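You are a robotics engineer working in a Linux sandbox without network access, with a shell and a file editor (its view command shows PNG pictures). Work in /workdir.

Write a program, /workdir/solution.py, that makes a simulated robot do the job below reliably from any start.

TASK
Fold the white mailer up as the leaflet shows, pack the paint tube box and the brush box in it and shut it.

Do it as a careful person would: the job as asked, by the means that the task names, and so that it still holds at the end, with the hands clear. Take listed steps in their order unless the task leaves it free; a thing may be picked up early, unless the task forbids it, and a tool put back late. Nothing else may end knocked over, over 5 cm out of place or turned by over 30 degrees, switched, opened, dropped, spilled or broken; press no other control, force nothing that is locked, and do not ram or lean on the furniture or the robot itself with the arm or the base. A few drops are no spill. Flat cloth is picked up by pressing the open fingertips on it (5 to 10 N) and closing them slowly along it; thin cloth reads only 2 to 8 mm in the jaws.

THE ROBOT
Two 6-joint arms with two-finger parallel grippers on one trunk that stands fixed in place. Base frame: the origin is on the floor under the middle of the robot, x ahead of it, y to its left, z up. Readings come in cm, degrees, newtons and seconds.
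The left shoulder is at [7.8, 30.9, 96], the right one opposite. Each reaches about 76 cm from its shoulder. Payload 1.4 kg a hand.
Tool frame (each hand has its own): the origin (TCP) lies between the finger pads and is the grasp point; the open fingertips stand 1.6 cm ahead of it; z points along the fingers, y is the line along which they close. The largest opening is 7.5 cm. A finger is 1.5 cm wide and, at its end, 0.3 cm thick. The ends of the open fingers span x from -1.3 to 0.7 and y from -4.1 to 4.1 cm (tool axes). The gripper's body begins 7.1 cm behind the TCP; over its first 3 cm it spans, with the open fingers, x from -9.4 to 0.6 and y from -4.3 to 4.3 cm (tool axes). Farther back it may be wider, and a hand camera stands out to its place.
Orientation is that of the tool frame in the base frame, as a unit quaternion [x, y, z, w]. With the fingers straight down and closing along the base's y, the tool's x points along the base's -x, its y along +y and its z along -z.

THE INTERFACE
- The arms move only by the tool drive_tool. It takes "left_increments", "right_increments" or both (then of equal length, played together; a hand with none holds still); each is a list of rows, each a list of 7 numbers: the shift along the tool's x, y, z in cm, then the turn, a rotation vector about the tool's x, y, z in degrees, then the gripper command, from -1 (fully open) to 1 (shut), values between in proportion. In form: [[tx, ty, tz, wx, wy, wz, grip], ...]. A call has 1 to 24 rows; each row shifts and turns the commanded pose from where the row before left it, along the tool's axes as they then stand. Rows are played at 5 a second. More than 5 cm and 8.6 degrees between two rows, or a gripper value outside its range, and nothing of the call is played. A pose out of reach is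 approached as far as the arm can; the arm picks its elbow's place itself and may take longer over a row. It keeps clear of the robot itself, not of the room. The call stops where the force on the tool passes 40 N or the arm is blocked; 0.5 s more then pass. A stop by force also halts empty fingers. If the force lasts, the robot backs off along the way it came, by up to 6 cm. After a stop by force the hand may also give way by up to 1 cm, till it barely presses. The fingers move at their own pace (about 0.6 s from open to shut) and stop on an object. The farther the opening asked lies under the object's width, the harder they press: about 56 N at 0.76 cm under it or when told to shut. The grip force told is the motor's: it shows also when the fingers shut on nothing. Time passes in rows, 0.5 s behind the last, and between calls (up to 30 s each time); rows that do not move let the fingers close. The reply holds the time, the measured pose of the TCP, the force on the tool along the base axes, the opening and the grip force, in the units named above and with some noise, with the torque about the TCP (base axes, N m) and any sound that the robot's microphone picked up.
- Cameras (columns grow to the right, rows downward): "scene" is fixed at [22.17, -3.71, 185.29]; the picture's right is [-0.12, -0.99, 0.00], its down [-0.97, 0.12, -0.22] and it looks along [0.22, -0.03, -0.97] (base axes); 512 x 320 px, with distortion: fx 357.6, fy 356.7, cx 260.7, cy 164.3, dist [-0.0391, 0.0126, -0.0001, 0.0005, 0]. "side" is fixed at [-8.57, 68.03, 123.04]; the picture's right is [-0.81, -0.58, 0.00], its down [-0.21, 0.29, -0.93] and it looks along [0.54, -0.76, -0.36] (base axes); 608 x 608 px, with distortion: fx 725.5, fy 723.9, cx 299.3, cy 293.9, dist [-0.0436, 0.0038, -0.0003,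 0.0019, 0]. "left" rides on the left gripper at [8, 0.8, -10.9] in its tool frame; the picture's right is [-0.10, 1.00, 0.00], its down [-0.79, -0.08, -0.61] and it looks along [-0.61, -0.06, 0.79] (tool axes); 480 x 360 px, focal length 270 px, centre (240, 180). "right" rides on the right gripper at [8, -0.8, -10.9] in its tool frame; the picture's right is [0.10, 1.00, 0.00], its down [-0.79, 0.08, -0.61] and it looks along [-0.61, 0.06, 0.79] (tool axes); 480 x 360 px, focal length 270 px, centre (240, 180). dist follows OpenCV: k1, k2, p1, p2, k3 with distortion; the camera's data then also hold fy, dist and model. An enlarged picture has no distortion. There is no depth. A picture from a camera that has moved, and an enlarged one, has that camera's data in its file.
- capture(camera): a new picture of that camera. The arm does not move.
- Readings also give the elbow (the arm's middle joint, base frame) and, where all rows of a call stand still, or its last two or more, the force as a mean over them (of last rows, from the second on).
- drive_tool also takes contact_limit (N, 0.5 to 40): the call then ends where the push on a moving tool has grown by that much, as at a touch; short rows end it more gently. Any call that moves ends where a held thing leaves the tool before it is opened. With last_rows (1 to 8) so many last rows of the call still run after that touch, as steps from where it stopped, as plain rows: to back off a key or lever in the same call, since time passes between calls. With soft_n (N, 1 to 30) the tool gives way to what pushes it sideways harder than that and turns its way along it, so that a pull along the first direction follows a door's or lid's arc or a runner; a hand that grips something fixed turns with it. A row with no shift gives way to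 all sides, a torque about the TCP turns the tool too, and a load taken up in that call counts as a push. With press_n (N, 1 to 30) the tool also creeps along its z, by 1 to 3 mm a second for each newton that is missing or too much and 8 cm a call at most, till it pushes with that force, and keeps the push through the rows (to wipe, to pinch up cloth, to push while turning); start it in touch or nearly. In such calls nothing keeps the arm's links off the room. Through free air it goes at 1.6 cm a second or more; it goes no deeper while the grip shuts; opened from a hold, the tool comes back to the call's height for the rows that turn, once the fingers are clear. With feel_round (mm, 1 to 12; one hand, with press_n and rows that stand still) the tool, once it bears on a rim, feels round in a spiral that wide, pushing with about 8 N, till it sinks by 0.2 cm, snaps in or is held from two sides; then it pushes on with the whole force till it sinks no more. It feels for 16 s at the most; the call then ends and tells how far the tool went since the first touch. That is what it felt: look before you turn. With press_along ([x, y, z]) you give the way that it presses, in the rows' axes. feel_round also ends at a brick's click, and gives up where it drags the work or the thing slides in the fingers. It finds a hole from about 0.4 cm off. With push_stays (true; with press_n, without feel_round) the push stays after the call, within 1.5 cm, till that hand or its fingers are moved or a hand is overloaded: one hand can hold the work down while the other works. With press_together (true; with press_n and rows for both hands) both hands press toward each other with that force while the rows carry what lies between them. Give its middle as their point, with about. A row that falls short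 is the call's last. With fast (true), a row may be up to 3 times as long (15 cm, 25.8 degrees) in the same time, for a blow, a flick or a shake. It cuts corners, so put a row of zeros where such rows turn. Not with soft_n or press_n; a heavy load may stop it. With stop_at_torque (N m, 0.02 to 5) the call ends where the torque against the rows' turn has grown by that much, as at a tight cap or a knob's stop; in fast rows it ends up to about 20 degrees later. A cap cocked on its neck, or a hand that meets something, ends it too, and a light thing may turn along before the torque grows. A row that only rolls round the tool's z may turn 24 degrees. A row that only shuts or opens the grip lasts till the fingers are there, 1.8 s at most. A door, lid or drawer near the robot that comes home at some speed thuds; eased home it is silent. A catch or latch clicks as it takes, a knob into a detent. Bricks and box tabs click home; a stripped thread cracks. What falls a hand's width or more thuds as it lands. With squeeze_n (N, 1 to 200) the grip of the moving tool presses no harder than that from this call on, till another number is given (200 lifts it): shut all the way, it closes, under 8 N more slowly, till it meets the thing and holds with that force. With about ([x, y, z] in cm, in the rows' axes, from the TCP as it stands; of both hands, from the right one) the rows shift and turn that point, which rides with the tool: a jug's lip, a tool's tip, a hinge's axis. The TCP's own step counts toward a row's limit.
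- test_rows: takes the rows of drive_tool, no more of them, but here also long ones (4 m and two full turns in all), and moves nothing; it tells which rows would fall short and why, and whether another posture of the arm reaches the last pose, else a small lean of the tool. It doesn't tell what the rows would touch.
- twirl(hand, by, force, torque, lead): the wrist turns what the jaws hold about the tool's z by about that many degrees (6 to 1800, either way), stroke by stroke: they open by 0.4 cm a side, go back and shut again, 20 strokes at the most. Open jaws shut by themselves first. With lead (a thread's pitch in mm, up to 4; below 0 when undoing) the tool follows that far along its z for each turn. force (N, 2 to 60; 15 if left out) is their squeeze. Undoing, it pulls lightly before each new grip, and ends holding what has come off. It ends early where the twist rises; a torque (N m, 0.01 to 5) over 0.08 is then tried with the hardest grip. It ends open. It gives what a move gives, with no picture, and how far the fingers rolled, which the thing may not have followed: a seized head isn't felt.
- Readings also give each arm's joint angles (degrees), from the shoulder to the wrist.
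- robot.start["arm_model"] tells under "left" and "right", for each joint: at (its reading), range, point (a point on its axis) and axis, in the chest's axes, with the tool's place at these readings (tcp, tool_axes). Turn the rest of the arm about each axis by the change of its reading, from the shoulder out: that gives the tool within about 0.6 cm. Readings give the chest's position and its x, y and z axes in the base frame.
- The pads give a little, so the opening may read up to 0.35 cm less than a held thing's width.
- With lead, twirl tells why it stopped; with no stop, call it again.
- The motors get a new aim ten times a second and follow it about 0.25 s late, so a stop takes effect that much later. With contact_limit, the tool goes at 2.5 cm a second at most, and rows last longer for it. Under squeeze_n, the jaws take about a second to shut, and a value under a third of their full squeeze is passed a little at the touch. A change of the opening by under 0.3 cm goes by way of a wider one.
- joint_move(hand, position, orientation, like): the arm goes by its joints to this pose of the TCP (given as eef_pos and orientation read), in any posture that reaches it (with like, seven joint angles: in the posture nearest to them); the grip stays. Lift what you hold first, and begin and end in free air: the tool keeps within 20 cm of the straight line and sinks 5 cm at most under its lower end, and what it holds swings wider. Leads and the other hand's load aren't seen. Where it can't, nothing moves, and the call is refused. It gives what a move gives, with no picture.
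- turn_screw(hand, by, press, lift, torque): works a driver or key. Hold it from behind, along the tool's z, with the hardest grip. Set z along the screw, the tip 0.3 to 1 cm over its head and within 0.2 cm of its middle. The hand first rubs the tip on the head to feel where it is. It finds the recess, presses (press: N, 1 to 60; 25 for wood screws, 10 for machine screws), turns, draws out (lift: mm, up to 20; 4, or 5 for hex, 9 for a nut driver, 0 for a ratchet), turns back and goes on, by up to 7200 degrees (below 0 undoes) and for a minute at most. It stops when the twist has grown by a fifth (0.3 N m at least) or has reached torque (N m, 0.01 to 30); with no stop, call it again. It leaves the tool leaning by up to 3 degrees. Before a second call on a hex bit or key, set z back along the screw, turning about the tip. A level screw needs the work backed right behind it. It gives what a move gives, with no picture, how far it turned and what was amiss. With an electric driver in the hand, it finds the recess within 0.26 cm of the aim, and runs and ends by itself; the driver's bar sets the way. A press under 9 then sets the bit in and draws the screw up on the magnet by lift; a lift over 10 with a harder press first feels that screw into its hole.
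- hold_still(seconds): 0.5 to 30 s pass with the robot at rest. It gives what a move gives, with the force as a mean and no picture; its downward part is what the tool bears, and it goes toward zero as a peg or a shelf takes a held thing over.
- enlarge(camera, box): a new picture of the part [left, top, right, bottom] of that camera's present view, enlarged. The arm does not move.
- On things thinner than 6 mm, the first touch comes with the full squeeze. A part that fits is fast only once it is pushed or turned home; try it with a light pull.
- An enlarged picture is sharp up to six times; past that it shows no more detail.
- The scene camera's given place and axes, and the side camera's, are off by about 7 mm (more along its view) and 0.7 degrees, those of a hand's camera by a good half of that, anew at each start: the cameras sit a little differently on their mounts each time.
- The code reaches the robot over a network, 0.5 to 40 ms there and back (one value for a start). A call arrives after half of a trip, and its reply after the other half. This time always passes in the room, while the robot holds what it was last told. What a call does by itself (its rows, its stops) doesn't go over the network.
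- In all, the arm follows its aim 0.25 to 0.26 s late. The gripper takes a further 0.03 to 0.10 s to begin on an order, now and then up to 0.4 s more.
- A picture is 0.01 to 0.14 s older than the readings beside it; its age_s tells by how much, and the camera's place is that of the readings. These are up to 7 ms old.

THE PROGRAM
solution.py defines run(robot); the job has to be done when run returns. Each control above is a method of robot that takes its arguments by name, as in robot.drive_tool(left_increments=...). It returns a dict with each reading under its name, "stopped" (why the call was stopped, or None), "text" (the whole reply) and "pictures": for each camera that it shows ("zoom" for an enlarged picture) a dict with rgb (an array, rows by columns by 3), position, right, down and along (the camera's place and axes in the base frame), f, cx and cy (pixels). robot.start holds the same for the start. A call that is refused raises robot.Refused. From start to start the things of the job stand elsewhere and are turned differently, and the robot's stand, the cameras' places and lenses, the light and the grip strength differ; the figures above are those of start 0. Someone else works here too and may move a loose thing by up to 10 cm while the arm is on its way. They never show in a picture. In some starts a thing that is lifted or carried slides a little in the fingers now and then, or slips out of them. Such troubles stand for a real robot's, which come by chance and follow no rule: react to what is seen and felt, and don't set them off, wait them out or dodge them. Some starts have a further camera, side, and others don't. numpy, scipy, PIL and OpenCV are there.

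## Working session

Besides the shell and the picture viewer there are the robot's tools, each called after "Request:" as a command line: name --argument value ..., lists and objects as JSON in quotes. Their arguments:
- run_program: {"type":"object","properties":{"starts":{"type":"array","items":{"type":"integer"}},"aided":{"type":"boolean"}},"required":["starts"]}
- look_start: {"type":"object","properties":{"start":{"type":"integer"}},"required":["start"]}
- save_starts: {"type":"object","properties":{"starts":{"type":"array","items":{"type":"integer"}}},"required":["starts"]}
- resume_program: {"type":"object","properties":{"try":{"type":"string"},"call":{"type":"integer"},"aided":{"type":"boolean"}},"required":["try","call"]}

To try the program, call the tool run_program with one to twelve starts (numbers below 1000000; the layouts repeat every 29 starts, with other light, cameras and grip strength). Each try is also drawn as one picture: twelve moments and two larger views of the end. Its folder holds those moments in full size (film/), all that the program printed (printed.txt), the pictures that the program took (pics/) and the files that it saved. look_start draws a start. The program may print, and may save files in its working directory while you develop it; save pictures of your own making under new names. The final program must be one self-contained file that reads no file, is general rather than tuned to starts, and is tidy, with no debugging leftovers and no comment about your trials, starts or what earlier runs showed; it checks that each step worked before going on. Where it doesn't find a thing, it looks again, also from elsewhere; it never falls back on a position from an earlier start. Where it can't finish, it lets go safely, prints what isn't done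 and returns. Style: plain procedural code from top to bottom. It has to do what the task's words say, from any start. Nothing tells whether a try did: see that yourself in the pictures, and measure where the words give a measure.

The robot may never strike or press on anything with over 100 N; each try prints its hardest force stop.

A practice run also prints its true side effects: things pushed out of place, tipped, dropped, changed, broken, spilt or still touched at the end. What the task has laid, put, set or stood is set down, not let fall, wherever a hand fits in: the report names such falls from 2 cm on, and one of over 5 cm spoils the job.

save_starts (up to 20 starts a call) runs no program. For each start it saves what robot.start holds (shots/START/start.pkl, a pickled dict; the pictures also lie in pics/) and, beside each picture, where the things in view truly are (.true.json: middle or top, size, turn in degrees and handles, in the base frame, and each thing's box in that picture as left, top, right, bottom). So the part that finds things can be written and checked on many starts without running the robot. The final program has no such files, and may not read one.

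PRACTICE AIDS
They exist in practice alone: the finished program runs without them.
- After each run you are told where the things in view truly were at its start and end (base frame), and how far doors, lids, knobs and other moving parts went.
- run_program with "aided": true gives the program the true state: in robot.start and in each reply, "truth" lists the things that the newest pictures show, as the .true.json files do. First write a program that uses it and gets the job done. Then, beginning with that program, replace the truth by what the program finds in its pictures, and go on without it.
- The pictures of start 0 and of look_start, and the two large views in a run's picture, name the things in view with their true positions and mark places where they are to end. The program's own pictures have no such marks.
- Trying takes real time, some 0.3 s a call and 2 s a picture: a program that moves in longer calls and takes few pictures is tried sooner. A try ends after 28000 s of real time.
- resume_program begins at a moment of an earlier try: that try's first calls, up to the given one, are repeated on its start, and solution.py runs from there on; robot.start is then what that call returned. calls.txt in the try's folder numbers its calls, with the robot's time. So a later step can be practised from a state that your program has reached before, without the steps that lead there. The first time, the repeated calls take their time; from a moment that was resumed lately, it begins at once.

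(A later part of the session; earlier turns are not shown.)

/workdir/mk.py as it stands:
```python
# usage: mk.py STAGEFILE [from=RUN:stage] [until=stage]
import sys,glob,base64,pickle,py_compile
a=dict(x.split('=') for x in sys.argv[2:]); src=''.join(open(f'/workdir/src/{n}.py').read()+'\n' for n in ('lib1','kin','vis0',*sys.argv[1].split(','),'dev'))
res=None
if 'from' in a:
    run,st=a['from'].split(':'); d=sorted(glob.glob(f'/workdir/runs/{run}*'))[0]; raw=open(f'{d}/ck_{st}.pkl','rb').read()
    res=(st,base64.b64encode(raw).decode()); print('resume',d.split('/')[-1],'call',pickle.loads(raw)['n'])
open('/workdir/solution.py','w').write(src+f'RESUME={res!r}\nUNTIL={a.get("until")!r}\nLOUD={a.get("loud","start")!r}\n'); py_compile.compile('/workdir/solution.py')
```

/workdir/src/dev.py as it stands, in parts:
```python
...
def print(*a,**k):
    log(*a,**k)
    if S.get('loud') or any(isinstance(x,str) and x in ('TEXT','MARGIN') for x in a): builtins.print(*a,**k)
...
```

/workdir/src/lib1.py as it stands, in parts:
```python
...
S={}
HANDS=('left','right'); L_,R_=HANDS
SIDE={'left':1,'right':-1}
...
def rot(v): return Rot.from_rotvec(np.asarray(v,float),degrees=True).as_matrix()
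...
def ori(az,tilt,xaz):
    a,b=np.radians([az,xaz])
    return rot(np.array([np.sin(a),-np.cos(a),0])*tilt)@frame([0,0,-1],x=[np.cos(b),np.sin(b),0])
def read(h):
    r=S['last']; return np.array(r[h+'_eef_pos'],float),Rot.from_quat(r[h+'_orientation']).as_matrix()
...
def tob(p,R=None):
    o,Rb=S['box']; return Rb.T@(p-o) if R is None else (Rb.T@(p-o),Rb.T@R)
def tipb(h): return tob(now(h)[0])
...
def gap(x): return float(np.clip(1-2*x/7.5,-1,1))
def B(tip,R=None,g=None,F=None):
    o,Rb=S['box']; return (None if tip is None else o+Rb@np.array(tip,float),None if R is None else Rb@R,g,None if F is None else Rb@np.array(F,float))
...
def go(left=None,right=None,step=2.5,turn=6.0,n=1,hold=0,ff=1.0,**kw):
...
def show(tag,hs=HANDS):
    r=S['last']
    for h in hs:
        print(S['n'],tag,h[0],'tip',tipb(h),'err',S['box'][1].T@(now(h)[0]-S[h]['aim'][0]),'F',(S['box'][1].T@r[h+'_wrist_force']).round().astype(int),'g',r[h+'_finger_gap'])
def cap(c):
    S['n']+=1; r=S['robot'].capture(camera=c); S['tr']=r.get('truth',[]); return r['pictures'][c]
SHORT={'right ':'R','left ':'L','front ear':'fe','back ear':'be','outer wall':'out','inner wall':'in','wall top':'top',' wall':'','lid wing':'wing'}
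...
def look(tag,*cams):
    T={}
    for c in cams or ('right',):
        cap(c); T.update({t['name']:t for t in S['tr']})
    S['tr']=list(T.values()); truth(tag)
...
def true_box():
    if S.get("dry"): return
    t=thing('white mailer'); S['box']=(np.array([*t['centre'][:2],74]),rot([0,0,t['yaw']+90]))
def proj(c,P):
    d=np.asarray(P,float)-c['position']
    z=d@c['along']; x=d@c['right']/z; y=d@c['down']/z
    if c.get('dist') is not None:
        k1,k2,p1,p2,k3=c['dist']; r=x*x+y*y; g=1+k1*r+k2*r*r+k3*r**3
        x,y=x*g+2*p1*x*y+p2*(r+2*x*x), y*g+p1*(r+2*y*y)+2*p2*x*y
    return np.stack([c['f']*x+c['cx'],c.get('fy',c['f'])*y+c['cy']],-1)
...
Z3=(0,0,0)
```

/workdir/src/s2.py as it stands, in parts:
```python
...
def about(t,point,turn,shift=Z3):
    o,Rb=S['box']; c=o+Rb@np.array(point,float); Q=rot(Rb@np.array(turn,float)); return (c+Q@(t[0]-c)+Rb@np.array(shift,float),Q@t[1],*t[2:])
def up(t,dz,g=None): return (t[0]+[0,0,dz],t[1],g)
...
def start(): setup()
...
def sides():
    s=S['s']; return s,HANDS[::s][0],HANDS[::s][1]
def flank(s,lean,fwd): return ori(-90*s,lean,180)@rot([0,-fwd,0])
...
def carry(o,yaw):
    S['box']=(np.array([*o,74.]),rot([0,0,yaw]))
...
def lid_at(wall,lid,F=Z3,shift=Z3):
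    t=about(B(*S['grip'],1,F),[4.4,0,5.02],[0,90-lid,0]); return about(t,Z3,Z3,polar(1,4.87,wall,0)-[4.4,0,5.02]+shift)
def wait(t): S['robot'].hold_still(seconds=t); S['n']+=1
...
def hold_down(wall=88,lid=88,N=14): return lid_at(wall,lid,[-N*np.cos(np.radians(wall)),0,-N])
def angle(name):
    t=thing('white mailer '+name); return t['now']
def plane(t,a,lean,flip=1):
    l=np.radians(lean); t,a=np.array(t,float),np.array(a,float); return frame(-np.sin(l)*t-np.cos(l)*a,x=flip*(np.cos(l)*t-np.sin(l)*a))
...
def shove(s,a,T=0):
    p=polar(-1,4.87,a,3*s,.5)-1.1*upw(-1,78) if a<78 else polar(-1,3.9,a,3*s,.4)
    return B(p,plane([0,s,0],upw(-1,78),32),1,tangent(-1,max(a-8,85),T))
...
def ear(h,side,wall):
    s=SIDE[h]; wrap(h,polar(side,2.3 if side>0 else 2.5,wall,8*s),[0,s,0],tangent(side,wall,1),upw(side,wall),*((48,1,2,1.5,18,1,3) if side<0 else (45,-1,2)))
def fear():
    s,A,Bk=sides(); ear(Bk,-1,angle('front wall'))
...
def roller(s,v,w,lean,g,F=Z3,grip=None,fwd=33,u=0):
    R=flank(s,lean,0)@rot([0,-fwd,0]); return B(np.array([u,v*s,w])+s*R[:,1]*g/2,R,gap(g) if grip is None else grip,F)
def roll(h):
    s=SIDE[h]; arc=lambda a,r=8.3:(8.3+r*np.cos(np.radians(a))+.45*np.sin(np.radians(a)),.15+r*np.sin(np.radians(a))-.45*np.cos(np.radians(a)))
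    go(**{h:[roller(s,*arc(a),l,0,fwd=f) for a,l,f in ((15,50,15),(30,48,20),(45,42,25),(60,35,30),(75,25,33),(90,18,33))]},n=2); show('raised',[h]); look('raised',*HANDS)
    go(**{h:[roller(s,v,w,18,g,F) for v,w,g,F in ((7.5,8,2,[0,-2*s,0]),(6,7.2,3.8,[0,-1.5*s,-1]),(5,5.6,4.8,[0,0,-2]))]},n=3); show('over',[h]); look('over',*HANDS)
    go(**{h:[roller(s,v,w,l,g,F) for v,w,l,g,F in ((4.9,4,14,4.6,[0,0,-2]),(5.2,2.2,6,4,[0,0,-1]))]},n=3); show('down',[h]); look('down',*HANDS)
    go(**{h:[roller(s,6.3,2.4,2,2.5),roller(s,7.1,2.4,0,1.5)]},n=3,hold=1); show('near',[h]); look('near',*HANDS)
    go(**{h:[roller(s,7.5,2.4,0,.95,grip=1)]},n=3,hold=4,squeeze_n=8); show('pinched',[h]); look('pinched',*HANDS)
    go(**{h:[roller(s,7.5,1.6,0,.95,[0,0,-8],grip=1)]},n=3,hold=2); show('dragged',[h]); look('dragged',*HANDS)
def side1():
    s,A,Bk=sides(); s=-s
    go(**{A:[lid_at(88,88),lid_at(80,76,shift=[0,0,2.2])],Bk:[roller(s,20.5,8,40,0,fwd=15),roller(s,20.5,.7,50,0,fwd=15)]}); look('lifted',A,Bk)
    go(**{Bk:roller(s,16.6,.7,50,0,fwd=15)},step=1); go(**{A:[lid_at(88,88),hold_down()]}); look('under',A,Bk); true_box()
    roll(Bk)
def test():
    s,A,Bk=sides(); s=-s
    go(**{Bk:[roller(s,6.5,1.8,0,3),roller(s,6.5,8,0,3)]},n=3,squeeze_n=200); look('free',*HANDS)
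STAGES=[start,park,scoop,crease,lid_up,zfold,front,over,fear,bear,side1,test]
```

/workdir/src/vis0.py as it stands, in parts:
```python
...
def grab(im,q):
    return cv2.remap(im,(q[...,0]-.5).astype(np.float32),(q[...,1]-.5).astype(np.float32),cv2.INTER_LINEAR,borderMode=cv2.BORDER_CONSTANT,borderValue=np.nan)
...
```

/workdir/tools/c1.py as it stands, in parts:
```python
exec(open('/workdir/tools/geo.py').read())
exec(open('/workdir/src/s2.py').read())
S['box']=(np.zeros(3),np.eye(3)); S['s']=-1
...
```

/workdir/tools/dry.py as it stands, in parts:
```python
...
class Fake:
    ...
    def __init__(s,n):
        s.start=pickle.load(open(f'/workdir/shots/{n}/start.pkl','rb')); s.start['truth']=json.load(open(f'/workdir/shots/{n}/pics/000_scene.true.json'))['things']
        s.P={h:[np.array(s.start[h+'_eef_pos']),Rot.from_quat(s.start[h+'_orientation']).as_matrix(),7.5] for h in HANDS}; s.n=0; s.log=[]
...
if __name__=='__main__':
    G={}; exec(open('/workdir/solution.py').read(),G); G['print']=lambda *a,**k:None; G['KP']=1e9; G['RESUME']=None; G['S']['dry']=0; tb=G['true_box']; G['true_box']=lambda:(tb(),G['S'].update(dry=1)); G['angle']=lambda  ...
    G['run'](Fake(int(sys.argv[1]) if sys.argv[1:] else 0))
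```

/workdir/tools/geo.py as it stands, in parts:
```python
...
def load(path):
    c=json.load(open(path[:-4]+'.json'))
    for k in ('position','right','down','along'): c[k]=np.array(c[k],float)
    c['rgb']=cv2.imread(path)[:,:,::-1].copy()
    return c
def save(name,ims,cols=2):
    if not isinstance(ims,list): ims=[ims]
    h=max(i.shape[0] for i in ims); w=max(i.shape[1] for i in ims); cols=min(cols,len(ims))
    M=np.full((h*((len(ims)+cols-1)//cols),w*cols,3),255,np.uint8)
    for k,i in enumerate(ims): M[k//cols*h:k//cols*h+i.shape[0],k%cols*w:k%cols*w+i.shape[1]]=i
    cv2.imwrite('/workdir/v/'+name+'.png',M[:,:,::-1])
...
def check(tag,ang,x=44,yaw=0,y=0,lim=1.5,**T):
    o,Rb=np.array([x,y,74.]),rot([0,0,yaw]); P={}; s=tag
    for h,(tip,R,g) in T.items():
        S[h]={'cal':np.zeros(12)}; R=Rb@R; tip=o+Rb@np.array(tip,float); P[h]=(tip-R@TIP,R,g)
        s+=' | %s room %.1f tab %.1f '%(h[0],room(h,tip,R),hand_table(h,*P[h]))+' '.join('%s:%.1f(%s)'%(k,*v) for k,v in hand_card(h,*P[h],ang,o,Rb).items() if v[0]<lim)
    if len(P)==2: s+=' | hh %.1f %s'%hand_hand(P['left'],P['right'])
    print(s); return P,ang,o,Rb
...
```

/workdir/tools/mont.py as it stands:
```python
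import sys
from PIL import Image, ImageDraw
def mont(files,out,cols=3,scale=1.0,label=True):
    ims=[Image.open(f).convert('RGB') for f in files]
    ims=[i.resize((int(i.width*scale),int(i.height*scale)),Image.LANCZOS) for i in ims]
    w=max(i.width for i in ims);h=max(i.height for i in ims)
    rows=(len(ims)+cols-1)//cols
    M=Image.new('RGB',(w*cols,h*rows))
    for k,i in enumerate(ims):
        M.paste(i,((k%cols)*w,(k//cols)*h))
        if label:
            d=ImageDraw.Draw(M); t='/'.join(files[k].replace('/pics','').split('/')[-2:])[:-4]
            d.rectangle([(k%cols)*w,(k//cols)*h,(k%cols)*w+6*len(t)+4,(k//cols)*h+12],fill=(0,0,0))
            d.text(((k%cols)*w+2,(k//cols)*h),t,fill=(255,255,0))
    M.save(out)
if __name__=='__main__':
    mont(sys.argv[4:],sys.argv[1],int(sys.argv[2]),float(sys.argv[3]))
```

```bash
cd /workdir; python3 - <<'E'
s=open('src/s2.py').read()
a=s.index("def roll(h):")
s=s[:a]+'''def roll(h):
    s=SIDE[h]; arc=lambda a,r=8.3:(8.3+r*np.cos(np.radians(a))+.45*np.sin(np.radians(a)),.15+r*np.sin(np.radians(a))-.45*np.cos(np.radians(a)))
    go(**{h:[roller(s,*arc(a),l,0,fwd=f) for a,l,f in ((15,50,15),(30,48,20),(45,42,25),(60,35,30),(75,25,33),(90,18,33))]},n=2)
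    go(**{h:[roller(s,v,w,18,g,F) for v,w,g,F in ((7.5,8,2,[0,-2*s,0]),(6,7.2,3.8,[0,-1.5*s,-1]),(5,5.6,4.8,[0,0,-2]))]},n=3)
    go(**{h:[roller(s,v,w,l,g,F) for v,w,l,g,F in ((4.9,4,14,4.6,[0,0,-2]),(5.2,2.2,6,4,[0,0,-1]))]},n=3); look('down',*HANDS)
    go(**{h:[roller(s,6.3,2.4,2,2.5),roller(s,7.1,2.4,0,1.5),roller(s,7.5,2.4,0,.95,grip=1)]},n=3,hold=2); show('pinched',[h]); look('pinched',*HANDS)
    for k in range(3):
        r=go(**{h:[roller(s,7.5,1.4,0,.95,[0,0,-10],grip=1)]},n=4,hold=2,squeeze_n=8); show('dragged',[h]); look('dragged',*HANDS)
        if 'click' in r['text']: break
        go(**{h:[roller(s,7.5,2.4,0,.95,grip=gap(1.4)),roller(s,7.5,2.4,0,.95,grip=1)]},n=3,hold=2,squeeze_n=200)
def side1():
    s,A,Bk=sides(); s=-s
    go(**{A:[lid_at(88,88),lid_at(80,76,shift=[0,0,2.2])],Bk:[roller(s,20.5,8,40,0,fwd=15),roller(s,20.5,.7,50,0,fwd=15)]})
    go(**{Bk:roller(s,16.6,.7,50,0,fwd=15)},step=1); go(**{A:[lid_at(88,88),hold_down()]}); look('under',A,Bk); true_box()
    roll(Bk)
def wall_at(z=0,N=0): return about(B(*S['grip'],1,[0,0,-N]),Z3,Z3,[0,0,z])
def swap():
    s,A,Bk=sides()
    go(**{Bk:roller(-s,7.5,1.8,0,.95,[0,0,-2],grip=1)},n=3,hold=2,squeeze_n=30); look('squeezed',*HANDS); true_box()
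    t=lid_at(86,86); go(**{A:t},n=2); go(**{A:(None,None,gap(3))},n=2); go(**{A:[(t[0]-10*t[1][:,2],None,None),B([-2,20*s,13],plane([0,s,0],[0,0,1],48))]})
    S['s']=-s; s,A,Bk=sides(); S['grip']=(tipb(A),tob(*S[A]['aim'])[1])
    go(**{A:wall_at(1.2)}); carry([41,4*s],8*s); go(**{A:[wall_at(1.2),wall_at(0,8)]}); look('station2',*HANDS); true_box(); show('station2',[A])
def fear2(): fear()
def bear2():
    s,A,Bk=sides(); go(**{Bk:[B([-2,-18*s,12]),B([2,-18*s,10],flank(-s,45,0))]}); ear(Bk,1,angle('back wall'))
def side2():
    s,A,Bk=sides(); s=-s
    go(**{A:wall_at(2.2),Bk:[roller(s,20.5,8,40,0,fwd=15),roller(s,20.5,.7,50,0,fwd=15)]}); look('lifted',A,Bk)
    go(**{Bk:roller(s,16.6,.7,50,0,fwd=15)},step=1); go(**{A:wall_at(0,8)}); look('under',A,Bk); true_box()
    roll(Bk)
def test():
    s,A,Bk=sides(); s=-s
    go(**{Bk:[roller(s,7.2,1.8,0,2),roller(s,7.2,8,0,2)]},n=3,squeeze_n=200); look('free',*HANDS); a=angle('front wall')
    go(**{Bk:[up(shove(s,55),4),shove(s,55),shove(s,80),shove(s,90,8)]},n=3,hold=3); look('pushed',*HANDS); wait(10)
    go(**{Bk:[shove(s,55),up(shove(s,55),4)]},n=3); look('let go',*HANDS)
    go(**{Bk:[about(shove(s,105),Z3,Z3,[0,0,4]),shove(s,105),about(shove(s,80,-4),Z3,Z3,[0,0,0])]},n=3,hold=3); look('pulled',*HANDS); show('pulled',[Bk])
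    go(**{Bk:[shove(s,105),up(shove(s,105),4)]},n=3); look('let go',*HANDS)
STAGES=[start,park,scoop,crease,lid_up,zfold,front,over,fear,bear,side1,swap,fear2,bear2,side2,test]
'''
open('src/s2.py','w').write(s)
E
python3 mk.py s2 loud=swap; python3 tools/dry.py 0 2>&1 | tail -n +12| head -40
```

```text
  !! bear:1 hh 14.2 cam/f+1_0 body 26.3 table 0.3 reach (18, 'left', 1, [5.0, 63.0, 53.0, 70.0, 46.0, 5.0])
== bear
== side1
== swap
  !! fear2:0 hh 11.0 motor/f-1_3 body 1.9 table 0.5 reach (2, 'right', 11, [28.0, 50.0, 158.0, -86.0, 58.0, -74.0])
== fear2
  !! bear2:1 hh 11.6 body/f+1_0 body 23.6 table -1.6 reach (-17, 'right', 18, [6.0, 93.0, 14.0, 105.0, 46.0, 88.0])
  !! bear2:1 hh 8.0 f-1_2/f-1_0 body 28.4 table -1.4 reach (-10, 'right', 0, [10.0, 95.0, 14.0, 98.0, 44.0, 93.0])
  !! bear2:1 hh 8.7 f-1_2/f-1_0 body 28.5 table -0.8 reach (3, 'right', 0, [16.0, 87.0, 30.0, 85.0, 42.0, 101.0])
  !! bear2:1 hh 8.0 f-1_2/f-1_0 body 28.4 table -0.5 reach (-18, 'right', 8, [6.0, 91.0, 14.0, 106.0, 46.0, 87.0])
== bear2
  !! side2:2 hh 12.9 body/f+1_0 body 10.1 table 1.5 reach (-15, 'right', 0, [6.0, 91.0, 14.0, 103.0, 48.0, 83.0])
  !! side2:4 hh 0.9 wrists body 12.5 table 3.8 reach (62, 'right', 0, [39.0, 34.0, 113.0, 1.0, 103.0, 29.0])
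  !! side2:4 hh 0.9 wrists body 12.2 table 2.4 reach (63, 'right', 1, [40.0, 36.0, 112.0, 3.0, 107.0, 28.0])
  !! side2:4 hh 1.5 wrists body 13.0 table 4.1 reach (64, 'right', 0, [40.0, 35.0, 111.0, 4.0, 106.0, 27.0])
  !! side2:4 hh 1.0 wrists body 12.2 table 2.4 reach (63, 'right', 0, [40.0, 36.0, 112.0, 4.0, 107.0, 28.0])
  !! side2:4 hh 1.5 wrists body 13.0 table 4.1 reach (64, 'right', 0, [40.0, 35.0, 111.0, 4.0, 106.0, 27.0])
  !! side2:4 hh 1.0 wrists body 12.2 table 2.4 reach (63, 'right', 0, [40.0, 36.0, 112.0, 4.0, 107.0, 28.0])
  !! side2:4 hh 1.5 wrists body 13.0 table 4.1 reach (64, 'right', 0, [40.0, 35.0, 111.0, 4.0, 106.0, 27.0])
== side2
  !! test:2 hh 1.1 wrists body 12.2 table 2.8 reach (62, 'right', 2, [39.0, 36.0, 113.0, 3.0, 106.0, 27.0])
  !! test:3 hh 1.0 wristL body 12.1 table 3.7 reach (50, 'right', 18, [43.0, 28.0, 125.0, -1.0, 70.0, -54.0])
  !! test:3 hh 1.5 motor/f+1_2 body 16.4 table 5.4 reach (58, 'right', 0, [41.0, 30.0, 117.0, 6.0, 69.0, -56.0])
  !! test:4 hh 1.4 motor/f-1_2 body 13.5 table 4.7 reach (50, 'right', 3, [43.0, 27.0, 125.0, -1.0, 71.0, -53.0])
  !! test:5 hh -0.1 wristL body 15.0 table 4.9 reach (55, 'right', 8, [42.0, 28.0, 120.0, 4.0, 70.0, -55.0])
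  !! test:6 hh -0.2 wristL body 16.3 table 5.3 reach (58, 'right', 0, [41.0, 30.0, 117.0, 6.0, 69.0, -56.0])
== test
```

```bash
cd /workdir; sed -i "s/G\['S'\].get('dry_angle',60)/(50 if sys._getframe(1).f_code.co_name=='over' else 86)/" tools/dry.py; cat > tools/c2.py <<'E'
exec(open('/workdir/tools/geo.py').read())
def flank(s,lean,fwd): return ori(-90*s,lean,180)@rot([0,-fwd,0])
ang=dict(front=88,back=86,lid=3,fearL=90,bearL=90,fearR=90,bearR=90,outerL=90,topL=90,innerL=90,outerR=90,topR=90,innerR=90)
for x,y,yaw in ((41,-4,-8),(44,-4,-8),(41,0,0),(44,0,0),(44,4,8)):
  for f,u in ((33,0),(42,.7),(50,1.4)):
    for f2,u2 in ((33,0),(25,-.5)):
      check(f'{x} {y} {yaw} f{f} f2 {f2}',ang,x,yaw,y,lim=-9,left=([u,7.97,1.8],flank(1,0,f),.95),right=([u2,-7,2.2],flank(-1,3,f2),3.5))
E
python3 tools/c2.py
```

```text
41 -4 -8 f33 f2 33 | l room 13.9 tab 3.4  | r room 11.8 tab 3.7  | hh 0.7 wrists
41 -4 -8 f33 f2 25 | l room 13.9 tab 3.4  | r room 11.5 tab 3.9  | hh 0.9 wrists
41 -4 -8 f42 f2 33 | l room 15.0 tab 3.1  | r room 11.8 tab 3.7  | hh 1.1 wrists
41 -4 -8 f42 f2 25 | l room 15.0 tab 3.1  | r room 11.5 tab 3.9  | hh 2.0 wrists
41 -4 -8 f50 f2 33 | l room 15.8 tab 2.1  | r room 11.8 tab 3.7  | hh 2.1 wrists
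41 -4 -8 f50 f2 25 | l room 15.8 tab 2.1  | r room 11.5 tab 3.9  | hh 3.4 wrists
44 -4 -8 f33 f2 33 | l room 16.7 tab 3.4  | r room 14.6 tab 3.7  | hh 1.3 wrists
44 -4 -8 f33 f2 25 | l room 16.7 tab 3.4  | r room 14.4 tab 3.9  | hh 1.5 wrists
44 -4 -8 f42 f2 33 | l room 17.6 tab 3.1  | r room 14.6 tab 3.7  | hh 1.7 wrists
44 -4 -8 f42 f2 25 | l room 17.6 tab 3.1  | r room 14.4 tab 3.9  | hh 2.5 wrists
44 -4 -8 f50 f2 33 | l room 18.7 tab 2.1  | r room 14.6 tab 3.7  | hh 2.6 wrists
44 -4 -8 f50 f2 25 | l room 18.7 tab 2.1  | r room 14.4 tab 3.9  | hh 3.9 wrists
41 0 0 f33 f2 33 | l room 12.8 tab 3.4  | r room 12.6 tab 3.7  | hh 0.7 wrists
41 0 0 f33 f2 25 | l room 12.8 tab 3.4  | r room 12.4 tab 3.9  | hh 1.0 wrists
41 0 0 f42 f2 33 | l room 14.0 tab 3.1  | r room 12.6 tab 3.7  | hh 1.2 wrists
41 0 0 f42 f2 25 | l room 14.0 tab 3.1  | r room 12.4 tab 3.9  | hh 2.2 wrists
41 0 0 f50 f2 33 | l room 14.5 tab 2.1  | r room 12.6 tab 3.7  | hh 2.3 wrists
41 0 0 f50 f2 25 | l room 14.5 tab 2.1  | r room 12.4 tab 3.9  | hh 3.7 wrists
44 0 0 f33 f2 33 | l room 15.5 tab 3.4  | r room 15.4 tab 3.7  | hh 1.2 wrists
44 0 0 f33 f2 25 | l room 15.5 tab 3.4  | r room 15.2 tab 3.9  | hh 1.5 wrists
44 0 0 f42 f2 33 | l room 16.5 tab 3.1  | r room 15.4 tab 3.7  | hh 1.8 wrists
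44 0 0 f42 f2 25 | l room 16.5 tab 3.1  | r room 15.2 tab 3.9  | hh 2.7 wrists
44 0 0 f50 f2 33 | l room 16.4 tab 2.1  | r room 15.4 tab 3.7  | hh 2.8 wrists
44 0 0 f50 f2 25 | l room 16.4 tab 2.1  | r room 15.2 tab 3.9  | hh 4.1 wrists
44 4 8 f33 f2 33 | l room 14.6 tab 3.4  | r room 16.4 tab 3.7  | hh 1.3 wrists
44 4 8 f33 f2 25 | l room 14.6 tab 3.4  | r room 16.4 tab 3.9  | hh 1.7 wrists
44 4 8 f42 f2 33 | l room 15.7 tab 3.1  | r room 16.4 tab 3.7  | hh 1.9 wrists
44 4 8 f42 f2 25 | l room 15.7 tab 3.1  | r room 16.4 tab 3.9  | hh 3.0 wrists
44 4 8 f50 f2 33 | l room 14.5 tab 2.1  | r room 16.4 tab 3.7  | hh 3.1 wrists
44 4 8 f50 f2 25 | l room 14.5 tab 2.1  | r room 16.4 tab 3.9  | hh 4.1 wrists
```

```bash
cd /workdir; python3 - <<'E'
s=open('src/s2.py').read()
s=s.replace("""    go(**{Bk:roller(-s,7.5,1.8,0,.95,[0,0,-2],grip=1)},n=3,hold=2,squeeze_n=30); look""","""    go(**{Bk:[roller(-s,7.1,2,0,1.8),roller(-s,7.1,1.8,0,1.8,fwd=48,u=1.3),roller(-s,7.5,1.8,0,.95,grip=1,fwd=48,u=1.3)]},n=3,hold=4,squeeze_n=30); look""")
s=s.replace("carry([41,4*s],8*s)","carry([42,4*s],8*s)")
open('src/s2.py','w').write(s)
E
python3 mk.py s2 loud=swap; python3 tools/dry.py 0 2>&1 | tail -n +12| head -40
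```

```text
  !! bear:1 hh 14.2 cam/f+1_0 body 26.3 table 0.3 reach (18, 'left', 1, [5.0, 63.0, 53.0, 70.0, 45.0, 5.0])
== bear
== side1
== swap
== fear2
  !! bear2:1 hh 12.3 body/f+1_0 body 24.4 table 0.1 reach (24, 'right', 18, [11.0, 67.0, 69.0, 46.0, 44.0, 94.0])
  !! bear2:1 hh 8.4 body/f-1_0 body 24.4 table 0.5 reach (15, 'right', 19, [17.0, 60.0, 80.0, 33.0, 45.0, 103.0])
== bear2
== side2
  !! test:3 hh 0.2 wristL body 13.1 table 3.7 reach (53, 'right', 17, [42.0, 27.0, 122.0, 3.0, 70.0, -55.0])
  !! test:3 hh 1.6 motor/f+1_2 body 17.4 table 5.4 reach (60, 'right', 0, [40.0, 31.0, 115.0, 7.0, 69.0, -57.0])
  !! test:4 hh -0.0 wristL body 14.5 table 4.7 reach (53, 'right', 3, [42.0, 28.0, 122.0, 1.0, 71.0, -54.0])
  !! test:5 hh 0.1 wristL body 16.0 table 4.9 reach (58, 'right', 8, [41.0, 29.0, 117.0, 5.0, 70.0, -55.0])
  !! test:6 hh -0.4 wristL body 17.3 table 5.3 reach (60, 'right', 0, [40.0, 31.0, 115.0, 7.0, 69.0, -57.0])
== test
```

```bash
cd /workdir; python3 - <<'E'
s=open('src/s2.py').read()
s=s.replace("else (45,-1,2)))","else (42,-1,2)))")
s=s.replace("""look('free',*HANDS); a=angle('front wall')
""","""look('free',*HANDS); shove0=globals()['shove']; shove=lambda *a:about(shove0(*a),Z3,Z3,[0,2.2*s,0])
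""")
open('src/s2.py','w').write(s)
E
python3 mk.py s2 loud=swap; python3 tools/dry.py 0 2>&1 | tail -n +12| head -40
```

```text
== bear
== side1
== swap
== fear2
== bear2
== side2
  !! test:3 hh 1.5 wristL body 13.1 table 3.8 reach (50, 'right', 17, [39.0, 26.0, 125.0, 3.0, 68.0, -58.0])
  !! test:6 hh 1.8 wristL body 17.6 table 5.3 reach (57, 'right', 0, [37.0, 29.0, 118.0, 7.0, 67.0, -60.0])
== test
```

Request:
run_program --starts '[0,29]' --aided true

```text
start 0: the program ran to its end; ended at 309 s after 184 calls; force stops 0; side effects: mailer left side is still touched; mailer left inner is still touched; picture: runs/046_start0/film.png
truly, at the start (base frame, cm): white mailer middle [41.1, -4.9, 74.1], turned -91.0 degrees; paint tube box middle [55.9, -25.3, 76.0], turned -133.0 degrees; white mailer inside top [41.5, -4.9, 74.3], turned -91.0 degrees; brush box middle [56.6, 11.4, 75.5], turned -61.0 degrees; white mailer right inner wall middle [40.9, -21.2, 74.1], turned to 0.0 degrees (shut 90.0, open 0.0); white mailer left inner wall middle [41.3, 11.4, 74.1], turned to -0.0 degrees (shut 90.0, open 0.0); white mailer left wall top middle [41.2, 8.7, 74.1], turned to -0.0 degrees (shut 90.0, open 0.0); white mailer right wall top middle [40.9, -18.5, 74.1], turned to -0.0 degrees (shut 90.0, open 0.0)
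truly, at the end (base frame, cm): white mailer middle [42.4, 5.1, 74.1], turned -79.0 degrees; paint tube box middle [53.1, -36.7, 76.0], turned 180.0 degrees; white mailer inside top [42.8, 5.2, 74.3], turned -79.0 degrees; brush box middle [53.3, 29.0, 75.5], turned 1.0 degrees; white mailer left outer wall middle [40.7, 13.3, 76.6], turned to 90.0 degrees (shut 90.0, open 0.0); white mailer left inner wall middle [40.9, 12.6, 76.7], turned to 97.1 degrees (shut 90.0, open 0.0); white mailer left wall top middle [40.8, 12.9, 79.1], turned to 83.5 degrees (shut 90.0, open 0.0); white mailer left back ear middle [43.6, 13.5, 76.6], turned to 89.5 degrees (shut 90.0, open 0.0); white mailer left front ear middle [38.1, 12.4, 76.6], turned to 89.5 degrees (shut 90.0, open 0.0); white mailer right wall top middle [43.9, -2.8, 79.1], turned to 80.4 degrees (shut 90.0, open 0.0); white mailer right front ear middle [41.2, -3.3, 76.6], turned to 89.3 degrees (shut 90.0, open 0.0); white mailer left lid wing middle [45.9, 14.9, 83.3], turned to 0.3 degrees (shut 90.0, open 0.0); white mailer front wall middle [37.8, 4.2, 76.6], turned to 84.6 degrees (shut 90.0, open 0.0); white mailer right inner wall middle [43.9, -2.4, 76.8], turned to 98.6 degrees (shut 90.0, open 0.0); white mailer back wall middle [47.0, 6.0, 76.6], turned to 83.3 degrees (shut 90.0, open 0.0); white mailer right outer wall middle [44.0, -3.1, 76.6], turned to 89.4 degrees (shut 90.0, open 0.0)
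truly, parts that move: white mailer right inner wall turns from 90 (shut) to 0 (open) degrees: 0 at the start, 0 to 110.8 on the way, 98.6 at the end; white mailer left inner wall turns from 90 (shut) to 0 (open) degrees: -0 at the start, -0 to 110.4 on the way, 97.1 at the end; white mailer left wall top turns from 90 (shut) to 0 (open) degrees: -0 at the start, -0 to 93 on the way, 83.5 at the end; white mailer right wall top turns from 90 (shut) to 0 (open) degrees: -0 at the start, -0 to 93.7 on the way, 80.4 at the end; white mailer left outer wall turns from 90 (shut) to 0 (open) degrees: -0 at the start, -0 to 90.5 on the way, 90 at the end; white mailer right outer wall turns from 90 (shut) to 0 (open) degrees: -0 at the start, -1.5 to 89.9 on the way, 89.4 at the end; white mailer left back ear turns from 90 (shut) to 0 (open) degrees: 0 at the start, -1.2 to 172 on the way, 89.5 at the end; white mailer right front ear turns from 90 (shut) to 0 (open) degrees: -0 at the start, -10.2 to 172.1 on the way, 89.3 at the end
122 TEXT ['heard: click']
127 squeezed back=84 front=84 Lbe=89 Lfe=89 Lin=98 Lout=90 Ltop=82 lid=4 @39.9 -5.0 74.1 y-5 t0
134 station2 back=84 front=84 Lbe=90 Lfe=90 Lin=98 Lout=90 Ltop=82 Rfe=-10 @41.5 4.3 74.2 y8 t0
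134 station2 l tip [1.1 8.1 1.5] err [-0.6  0.5 -0.3] F [-5  1 12] g 0.88
136 wrapped r tip [-4.2 -5.8  2.6] err [ 0.2 -0.4 -0.1] F [ 0 -2  1] g 4.38
137 wrapped back=84 front=84 Lbe=90 Lfe=90 Lin=98 Lout=90 Ltop=83 Rfe=141 Rtop=4 @41.8 4.3 74.1 y9 t0
138 pinched r tip [-3.9 -5.6  2.8] err [ 0.6 -0.2  0.1] F [ 1 -1 -1] g 0.52
141 rest back=84 front=84 Lbe=90 Lfe=90 Lin=98 Lout=90 Ltop=83 Rfe=92 Rin=11 Rtop=4 @41.9 4.3 74.1 y9 t0
144 wrapped r tip [ 4.2 -5.8  2.3] err [-0.2 -0.4 -0.2] F [ 0 -2  0] g 4.38
145 wrapped back=84 Lbe=90 Lfe=90 Lin=98 Lout=90 Ltop=83 Rbe=136 Rfe=92 Rtop=3 @41.8 4.4 74.2 y8 t0
146 pinched r tip [ 4.4 -5.7  2.3] err [-0.1 -0.3 -0.2] F [-1 -3  0] g 0.48
149 rest back=83 front=84 Lbe=90 Lfe=90 Lin=98 Lout=90 Ltop=83 Rbe=93 Rin=9 Rtop=3 @41.8 4.4 74.1 y8 t0
152 lifted back=83 front=84 Lbe=89 Lfe=89 Lin=98 Lout=90 Ltop=82 Rin=9 Rtop=3 @41.0 4.6 75.6 y7 t2
156 under back=83 front=84 Lbe=90 Lfe=90 Lin=97 Lout=90 Ltop=83 Rbe=93 Rin=13 Rout=3 Rtop=6 @41.3 4.9 74.2 y8 t0
161 down front=84 Lbe=90 Lfe=90 Lin=97 Lout=90 Ltop=83 Rbe=90 Rfe=90 Rin=41 Rout=88 Rtop=94 @41.3 4.9 74.1 y8 t0
162 pinched r tip [ 0.3 -7.9  2.6] err [0.3 0.1 0.2] F [2 2 1] g 0.84
164 pinched Lbe=90 Lfe=90 Lin=97 Lout=90 Ltop=83 Rbe=89 Rfe=89 Rin=111 Rout=90 Rtop=69 @41.4 4.9 74.1 y8 t0
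165 TEXT ['heard: click']
165 dragged r tip [ 0.1 -7.8  2.2] err [0.1 0.2 0.8] F [-3 -1 15] g 0.92
167 dragged Lbe=90 Lfe=90 Lin=97 Lout=90 Ltop=83 Rbe=89 Rfe=89 Rin=99 Rout=90 Rtop=81 @41.4 4.9 74.1 y8 t0
170 free Lbe=90 Lfe=90 Lin=97 Lout=90 Ltop=83 Rbe=89 Rfe=89 Rin=99 Rout=89 Rtop=80 @41.4 4.9 74.1 y8 t0
174 pushed front=84 Lbe=90 Lfe=90 Lin=97 Lout=90 Ltop=84 Rbe=89 Rfe=89 Rin=99 Rout=89 Rtop=80 @42.6 5.0 74.4 y13 t2
178 let go back=83 front=85 Lbe=89 Lfe=89 Lin=97 Lout=90 Ltop=84 Rfe=89 Rin=99 Rout=89 Rtop=80 @42.4 5.1 74.1 y12 t0
181 pulled back=83 front=85 Lbe=89 Lfe=89 Lin=97 Lout=90 Ltop=84 Rfe=89 Rin=99 Rout=89 Rtop=80 @42.4 5.1 74.1 y11 t0
181 pulled r tip [-8.5 -5.7  2.5] err [-3.1 -0.5 -1.4] F [1 1 0] g 0.01
184 let go back=83 front=85 Lbe=90 Lfe=90 Lin=97 Lout=90 Ltop=84 Rfe=89 Rin=99 Rout=89 Rtop=80 @42.4 5.1 74.1 y11 t0

start 29: the program crashed; ended at 69 s after 45 calls; force stops 0; side effects: mailer is still touched; picture: runs/046_start29/film.png
truly, at the start (base frame, cm): white mailer middle [41.1, -4.9, 74.1], turned -91.0 degrees; paint tube box middle [55.9, -25.3, 76.0], turned -133.0 degrees; white mailer inside top [41.5, -4.9, 74.3], turned -91.0 degrees; brush box middle [56.6, 11.4, 75.5], turned -61.0 degrees; sponge middle [60.0, 76.0, 92.6]; measuring jug middle [72.0, 60.0, 98.2], turned 100.0 degrees; white mailer right inner wall middle [40.9, -21.2, 74.1], turned to 0.0 degrees (shut 90.0, open 0.0); top sink unit drawer middle [64.7, 73.1, 78.7], slid to 0.0 (shut 0.0, open 47.5); white mailer left inner wall middle [41.3, 11.4, 74.1], turned to -0.0 degrees (shut 90.0, open 0.0); white mailer right wall top middle [40.9, -18.5, 74.1], turned to -0.0 degrees (shut 90.0, open 0.0)
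truly, at the end (base frame, cm): white mailer middle [40.9, -5.0, 74.1], turned -93.0 degrees; paint tube box middle [53.3, -36.7, 76.0], turned -179.0 degrees; white mailer inside top [41.3, -5.0, 74.3], turned -93.0 degrees; brush box middle [53.2, 29.0, 75.5], turned 0.0 degrees; white mailer left outer wall middle [41.4, 5.8, 74.1], turned to 0.0 degrees (shut 90.0, open 0.0); white mailer left front ear middle [34.7, 5.1, 74.2], turned to 0.2 degrees (shut 90.0, open 0.0); white mailer left wall top middle [41.5, 8.6, 74.2], turned to -0.0 degrees (shut 90.0, open 0.0); white mailer front wall middle [34.1, -4.7, 74.2], turned to 0.0 degrees (shut 90.0, open 0.0); white mailer left back ear middle [48.0, 4.5, 74.2], turned to 0.2 degrees (shut 90.0, open 0.0); white mailer left inner wall middle [41.6, 11.3, 74.2], turned to -0.0 degrees (shut 90.0, open 0.0); white mailer back wall middle [47.8, -5.3, 74.2], turned to 0.1 degrees (shut 90.0, open 0.0); white mailer right back ear middle [47.1, -15.1, 74.2], turned to 0.0 degrees (shut 90.0, open 0.0); white mailer right outer wall middle [40.4, -15.8, 74.2], turned to 0.1 degrees (shut 90.0, open 0.0); white mailer left lid wing middle [54.9, 3.3, 74.2], turned to 0.1 degrees (shut 90.0, open 0.0); white mailer lid middle [54.4, -5.6, 74.2], turned to 0.0 degrees (shut 90.0, open 0.0); white mailer right wall top middle [40.3, -18.6, 74.2], turned to -0.2 degrees (shut 90.0, open 0.0)
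truly, parts that move: white mailer right inner wall turns from 90 (shut) to 0 (open) degrees: 0 at the start, 0 to 1.2 on the way, 0 at the end; top sink unit drawer slides from 0 (shut) to 475 (open) mm: 0 at the start, 0 to 0 on the way, 0 at the end; white mailer left inner wall turns from 90 (shut) to 0 (open) degrees: -0 at the start, -0 to -0 on the way, -0 at the end; white mailer right wall top turns from 90 (shut) to 0 (open) degrees: -0 at the start, -0.2 to 1.1 on the way, -0.2 at the end; white mailer left wall top turns from 90 (shut) to 0 (open) degrees: -0 at the start, -0 to -0 on the way, -0 at the end; white mailer right outer wall turns from 90 (shut) to 0 (open) degrees: -0 at the start, -0 to 0.6 on the way, 0.1 at the end; white mailer left outer wall turns from 90 (shut) to 0 (open) degrees: -0 at the start, -0 to 0.2 on the way, 0 at the end; white mailer right front ear turns from 90 (shut) to 0 (open) degrees: -0 at the start, -0 to -0 on the way, 0 at the end
Traceback (most recent call last):
  File "solution.py", line 493, in run
    f(); checkpoint(f.__name__)
    ~^^
  File "solution.py", line 381, in lid_up
    assert S['last'][A+'_finger_gap']>.1 or S.get('dry')
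           ^^^^^^^^^^^^^^^^^^^^^^^^^^^^^^^^^^^^^^^^^^^^^
AssertionError
```

```bash
cd /workdir; ls runs/046_start0/pics | grep png | tail -12 | tr '\n' ' '; ls runs/046_start0/film | tail -2; grep -E "^(1[01][0-9]|12[0-6]|[5-9][0-9]) " runs/046_start0/log.txt | grep -v " tip " | cut -c1-130; cat runs/046_start29/log.txt | tail -12 | cut -c1-200; python3 tools/mont.py v/m.png 3 0.9 $(ls runs/046_start0/pics/*.png | tail -2) runs/046_start0/film/11*
```

```text
191_left.png 192_right.png 194_left.png 195_right.png 198_left.png 199_right.png 203_left.png 204_right.png 206_left.png 207_right.png 209_left.png 210_right.png 10_264s.png
11_309s.png
54 fold back=140 lid=-3 Rbe=-7 Rin=11 Rtop=5 @39.6 -3.8 74.1 y1 t0
57 fold back=141 lid=-5 Rbe=-10 Rin=11 Rtop=5 @39.7 -3.7 74.1 y1 t0
61 lifted back=82 Rtop=5 @38.7 -4.2 75.0 y0 t7
64 station back=85 Rin=11 Rtop=5 @42.0 -3.9 74.2 y-9 t0
67 lifted back=76 @41.1 -3.8 77.7 y-8 t5
72 up back=102 front=82 Lout=3 lid=6 @41.3 -4.1 75.6 y-8 t20
75 creased back=82 front=40 lid=6 @41.0 -4.0 74.2 y-8 t1
87 over back=89 front=143 Lfe=-14 @41.0 -4.1 74.1 y-7 t0
90 over back=89 front=146 Lfe=-23 @41.1 -4.1 74.1 y-7 t0
93 rest back=89 front=87 Lfe=-10 @41.1 -4.1 74.1 y-7 t0
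96 wrapped back=90 front=77 Lfe=117 @41.1 -4.1 74.2 y-7 t0
100 rest back=89 front=83 Lfe=92 @40.8 -4.1 74.1 y-7 t0
104 wrapped back=84 front=83 Lbe=136 Lfe=92 @40.7 -4.2 74.2 y-6 t0
108 rest back=85 front=83 Lbe=93 Lfe=92 @40.7 -4.3 74.2 y-6 t0
113 under back=84 front=83 Lbe=92 Lfe=92 Lin=4 Lout=6 Ltop=4 lid=3 @39.9 -5.0 74.2 y-5 t0
118 down back=84 front=84 Lbe=92 Lfe=95 Lin=38 Lout=90 Ltop=93 lid=3 @39.9 -5.0 74.1 y-5 t0
121 pinched back=84 front=84 Lbe=89 Lfe=89 Lin=110 Lout=90 Ltop=70 lid=3 @39.9 -5.0 74.1 y-5 t0
122 TEXT ['heard: click']
124 dragged back=84 front=84 Lbe=89 Lfe=89 Lin=100 Lout=90 Ltop=81 lid=4 @39.9 -5.0 74.1 y-5 t0
CAL {'left': ([-0.26, -0.7, 1.45, 2.42, -0.31, -0.2, 1.67, -0.13, -0.3, 0.07, 0.03, 0.13], [-0.04, 0.25, -0.02]), 'right': ([-0.7, -0.75, 0.72, 0.53, 0.28, 1.5, 0.26, 0.4, -0.29, -0.14, 0.04, 0.23], [
== start at call 9, t=10
17 parked  @41.1 -4.9 74.1 y-1 t0
== park at call 17, t=26
26 held  @41.2 -6.0 74.2 y0 t0
== scoop at call 26, t=42
31 down  @40.9 -4.9 74.2 y-3 t0
35 pressed  @40.9 -4.9 74.1 y-3 t0
39 free  @40.9 -5.0 74.1 y-3 t0
== crease at call 39, t=58
43 gripped r tip [ 3.3 -1.4 10.9] err [-1.1  0.1 -0.4] F [-1  0  0] g 0.01
45 gripped  @40.9 -5.0 74.1 y-3 t0
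```

View /workdir/v/m.png

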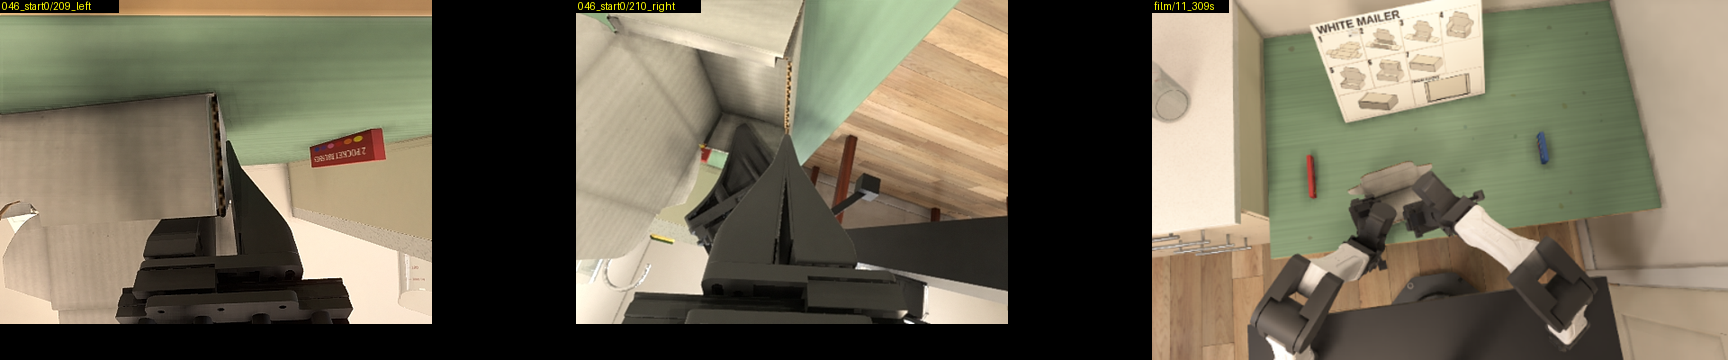

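```bash
cd /workdir; ls runs/046_start0/pics | sed -n 1,14p | tr '\n' ' '; cat > tools/top.py <<'E'
exec(open('/workdir/tools/geo.py').read())
ims=[]
for n in range(20):
    st=pickle.load(open(f'shots/{n}/start.pkl','rb')); c=st['pictures']['scene']; T={t['name']:t for t in json.load(open(f'shots/{n}/pics/000_scene.true.json'))['things']}
    k=2.0; X,Y=np.meshgrid(np.arange(90,10,-1/k),np.arange(68,-68,-1/k),indexing='ij')
    im=np.nan_to_num(grab(c['rgb'].astype(np.float32),proj(c,np.stack([X,Y,X*0+74],-1)))).astype(np.uint8)
    for x in (40,60): im[int((90-x)*k),::3]=(255,0,0)
    for y in (-40,0,40): im[::3,int((68-y)*k)]=(255,0,0)
    cv2.putText(im,str(n),(3,14),0,.5,(0,0,255),2); ims.append(im)
    print(n,*['%s %.0f %.0f %.0f'%(k[:5],*T[k]['centre'][:2],(T[k]['yaw']+180*(k=='white mailer')+90*(k!='white mailer'))%180-90) for k in ('white mailer','paint tube box','brush box') if k in T],sep=' | ')
save('m',ims,5)
E
python3 tools/top.py
```

```text
000_left.json 000_left.png 000_right.json 000_right.png 000_scene.json 000_scene.png 000_side.json 000_side.png 002_left.json 002_left.png 003_right.json 003_right.png 006_left.json 006_left.png 0 | white 41 -5 -1 | paint 56 -25 47 | brush 57 11 -61
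1 | white 46 5 1 | paint 60 -16 62 | brush 60 22 -52
2 | white 49 8 -21 | paint 60 -9 21 | brush 49 36 -42
3 | white 46 10 -12 | paint 61 -14 5 | brush 62 25 -14
4 | white 32 8 10 | paint 51 -9 46 | brush 40 28 -17
5 | white 37 7 2 | paint 52 -11 28 | brush 51 28 -32
6 | white 46 -5 23 | paint 63 -13 11 | brush 43 20 -27
7 | white 28 5 -18 | paint 43 -15 46 | brush 42 26 -48
8 | white 32 -2 -20 | paint 49 -20 32 | brush 49 18 -14
9 | white 43 2 8 | paint 53 -17 56 | brush 59 22 -30
10 | white 38 -3 1 | paint 50 -23 27 | brush 56 18 -46
11 | white 40 12 -22 | paint 55 -7 37 | brush 61 30 -63
12 | white 37 13 -27 | paint 50 -6 32 | brush 53 34 -52
13 | white 43 -4 7 | paint 50 -25 14 | brush 56 20 -8
14 | white 30 8 -10 | paint 43 -16 -2 | brush 44 27 -17
15 | white 49 4 1 | paint 65 -13 59 | brush 57 26 -45
16 | white 47 14 -18 | paint 63 -10 36 | brush 64 34 6
17 | white 38 12 1 | paint 48 -16 30 | brush 54 28 -45
18 | white 33 14 -27 | paint 56 -5 40 | brush 54 28 -34
19 | white 42 -1 21 | paint 59 -20 54 | brush 64 24 -65
```

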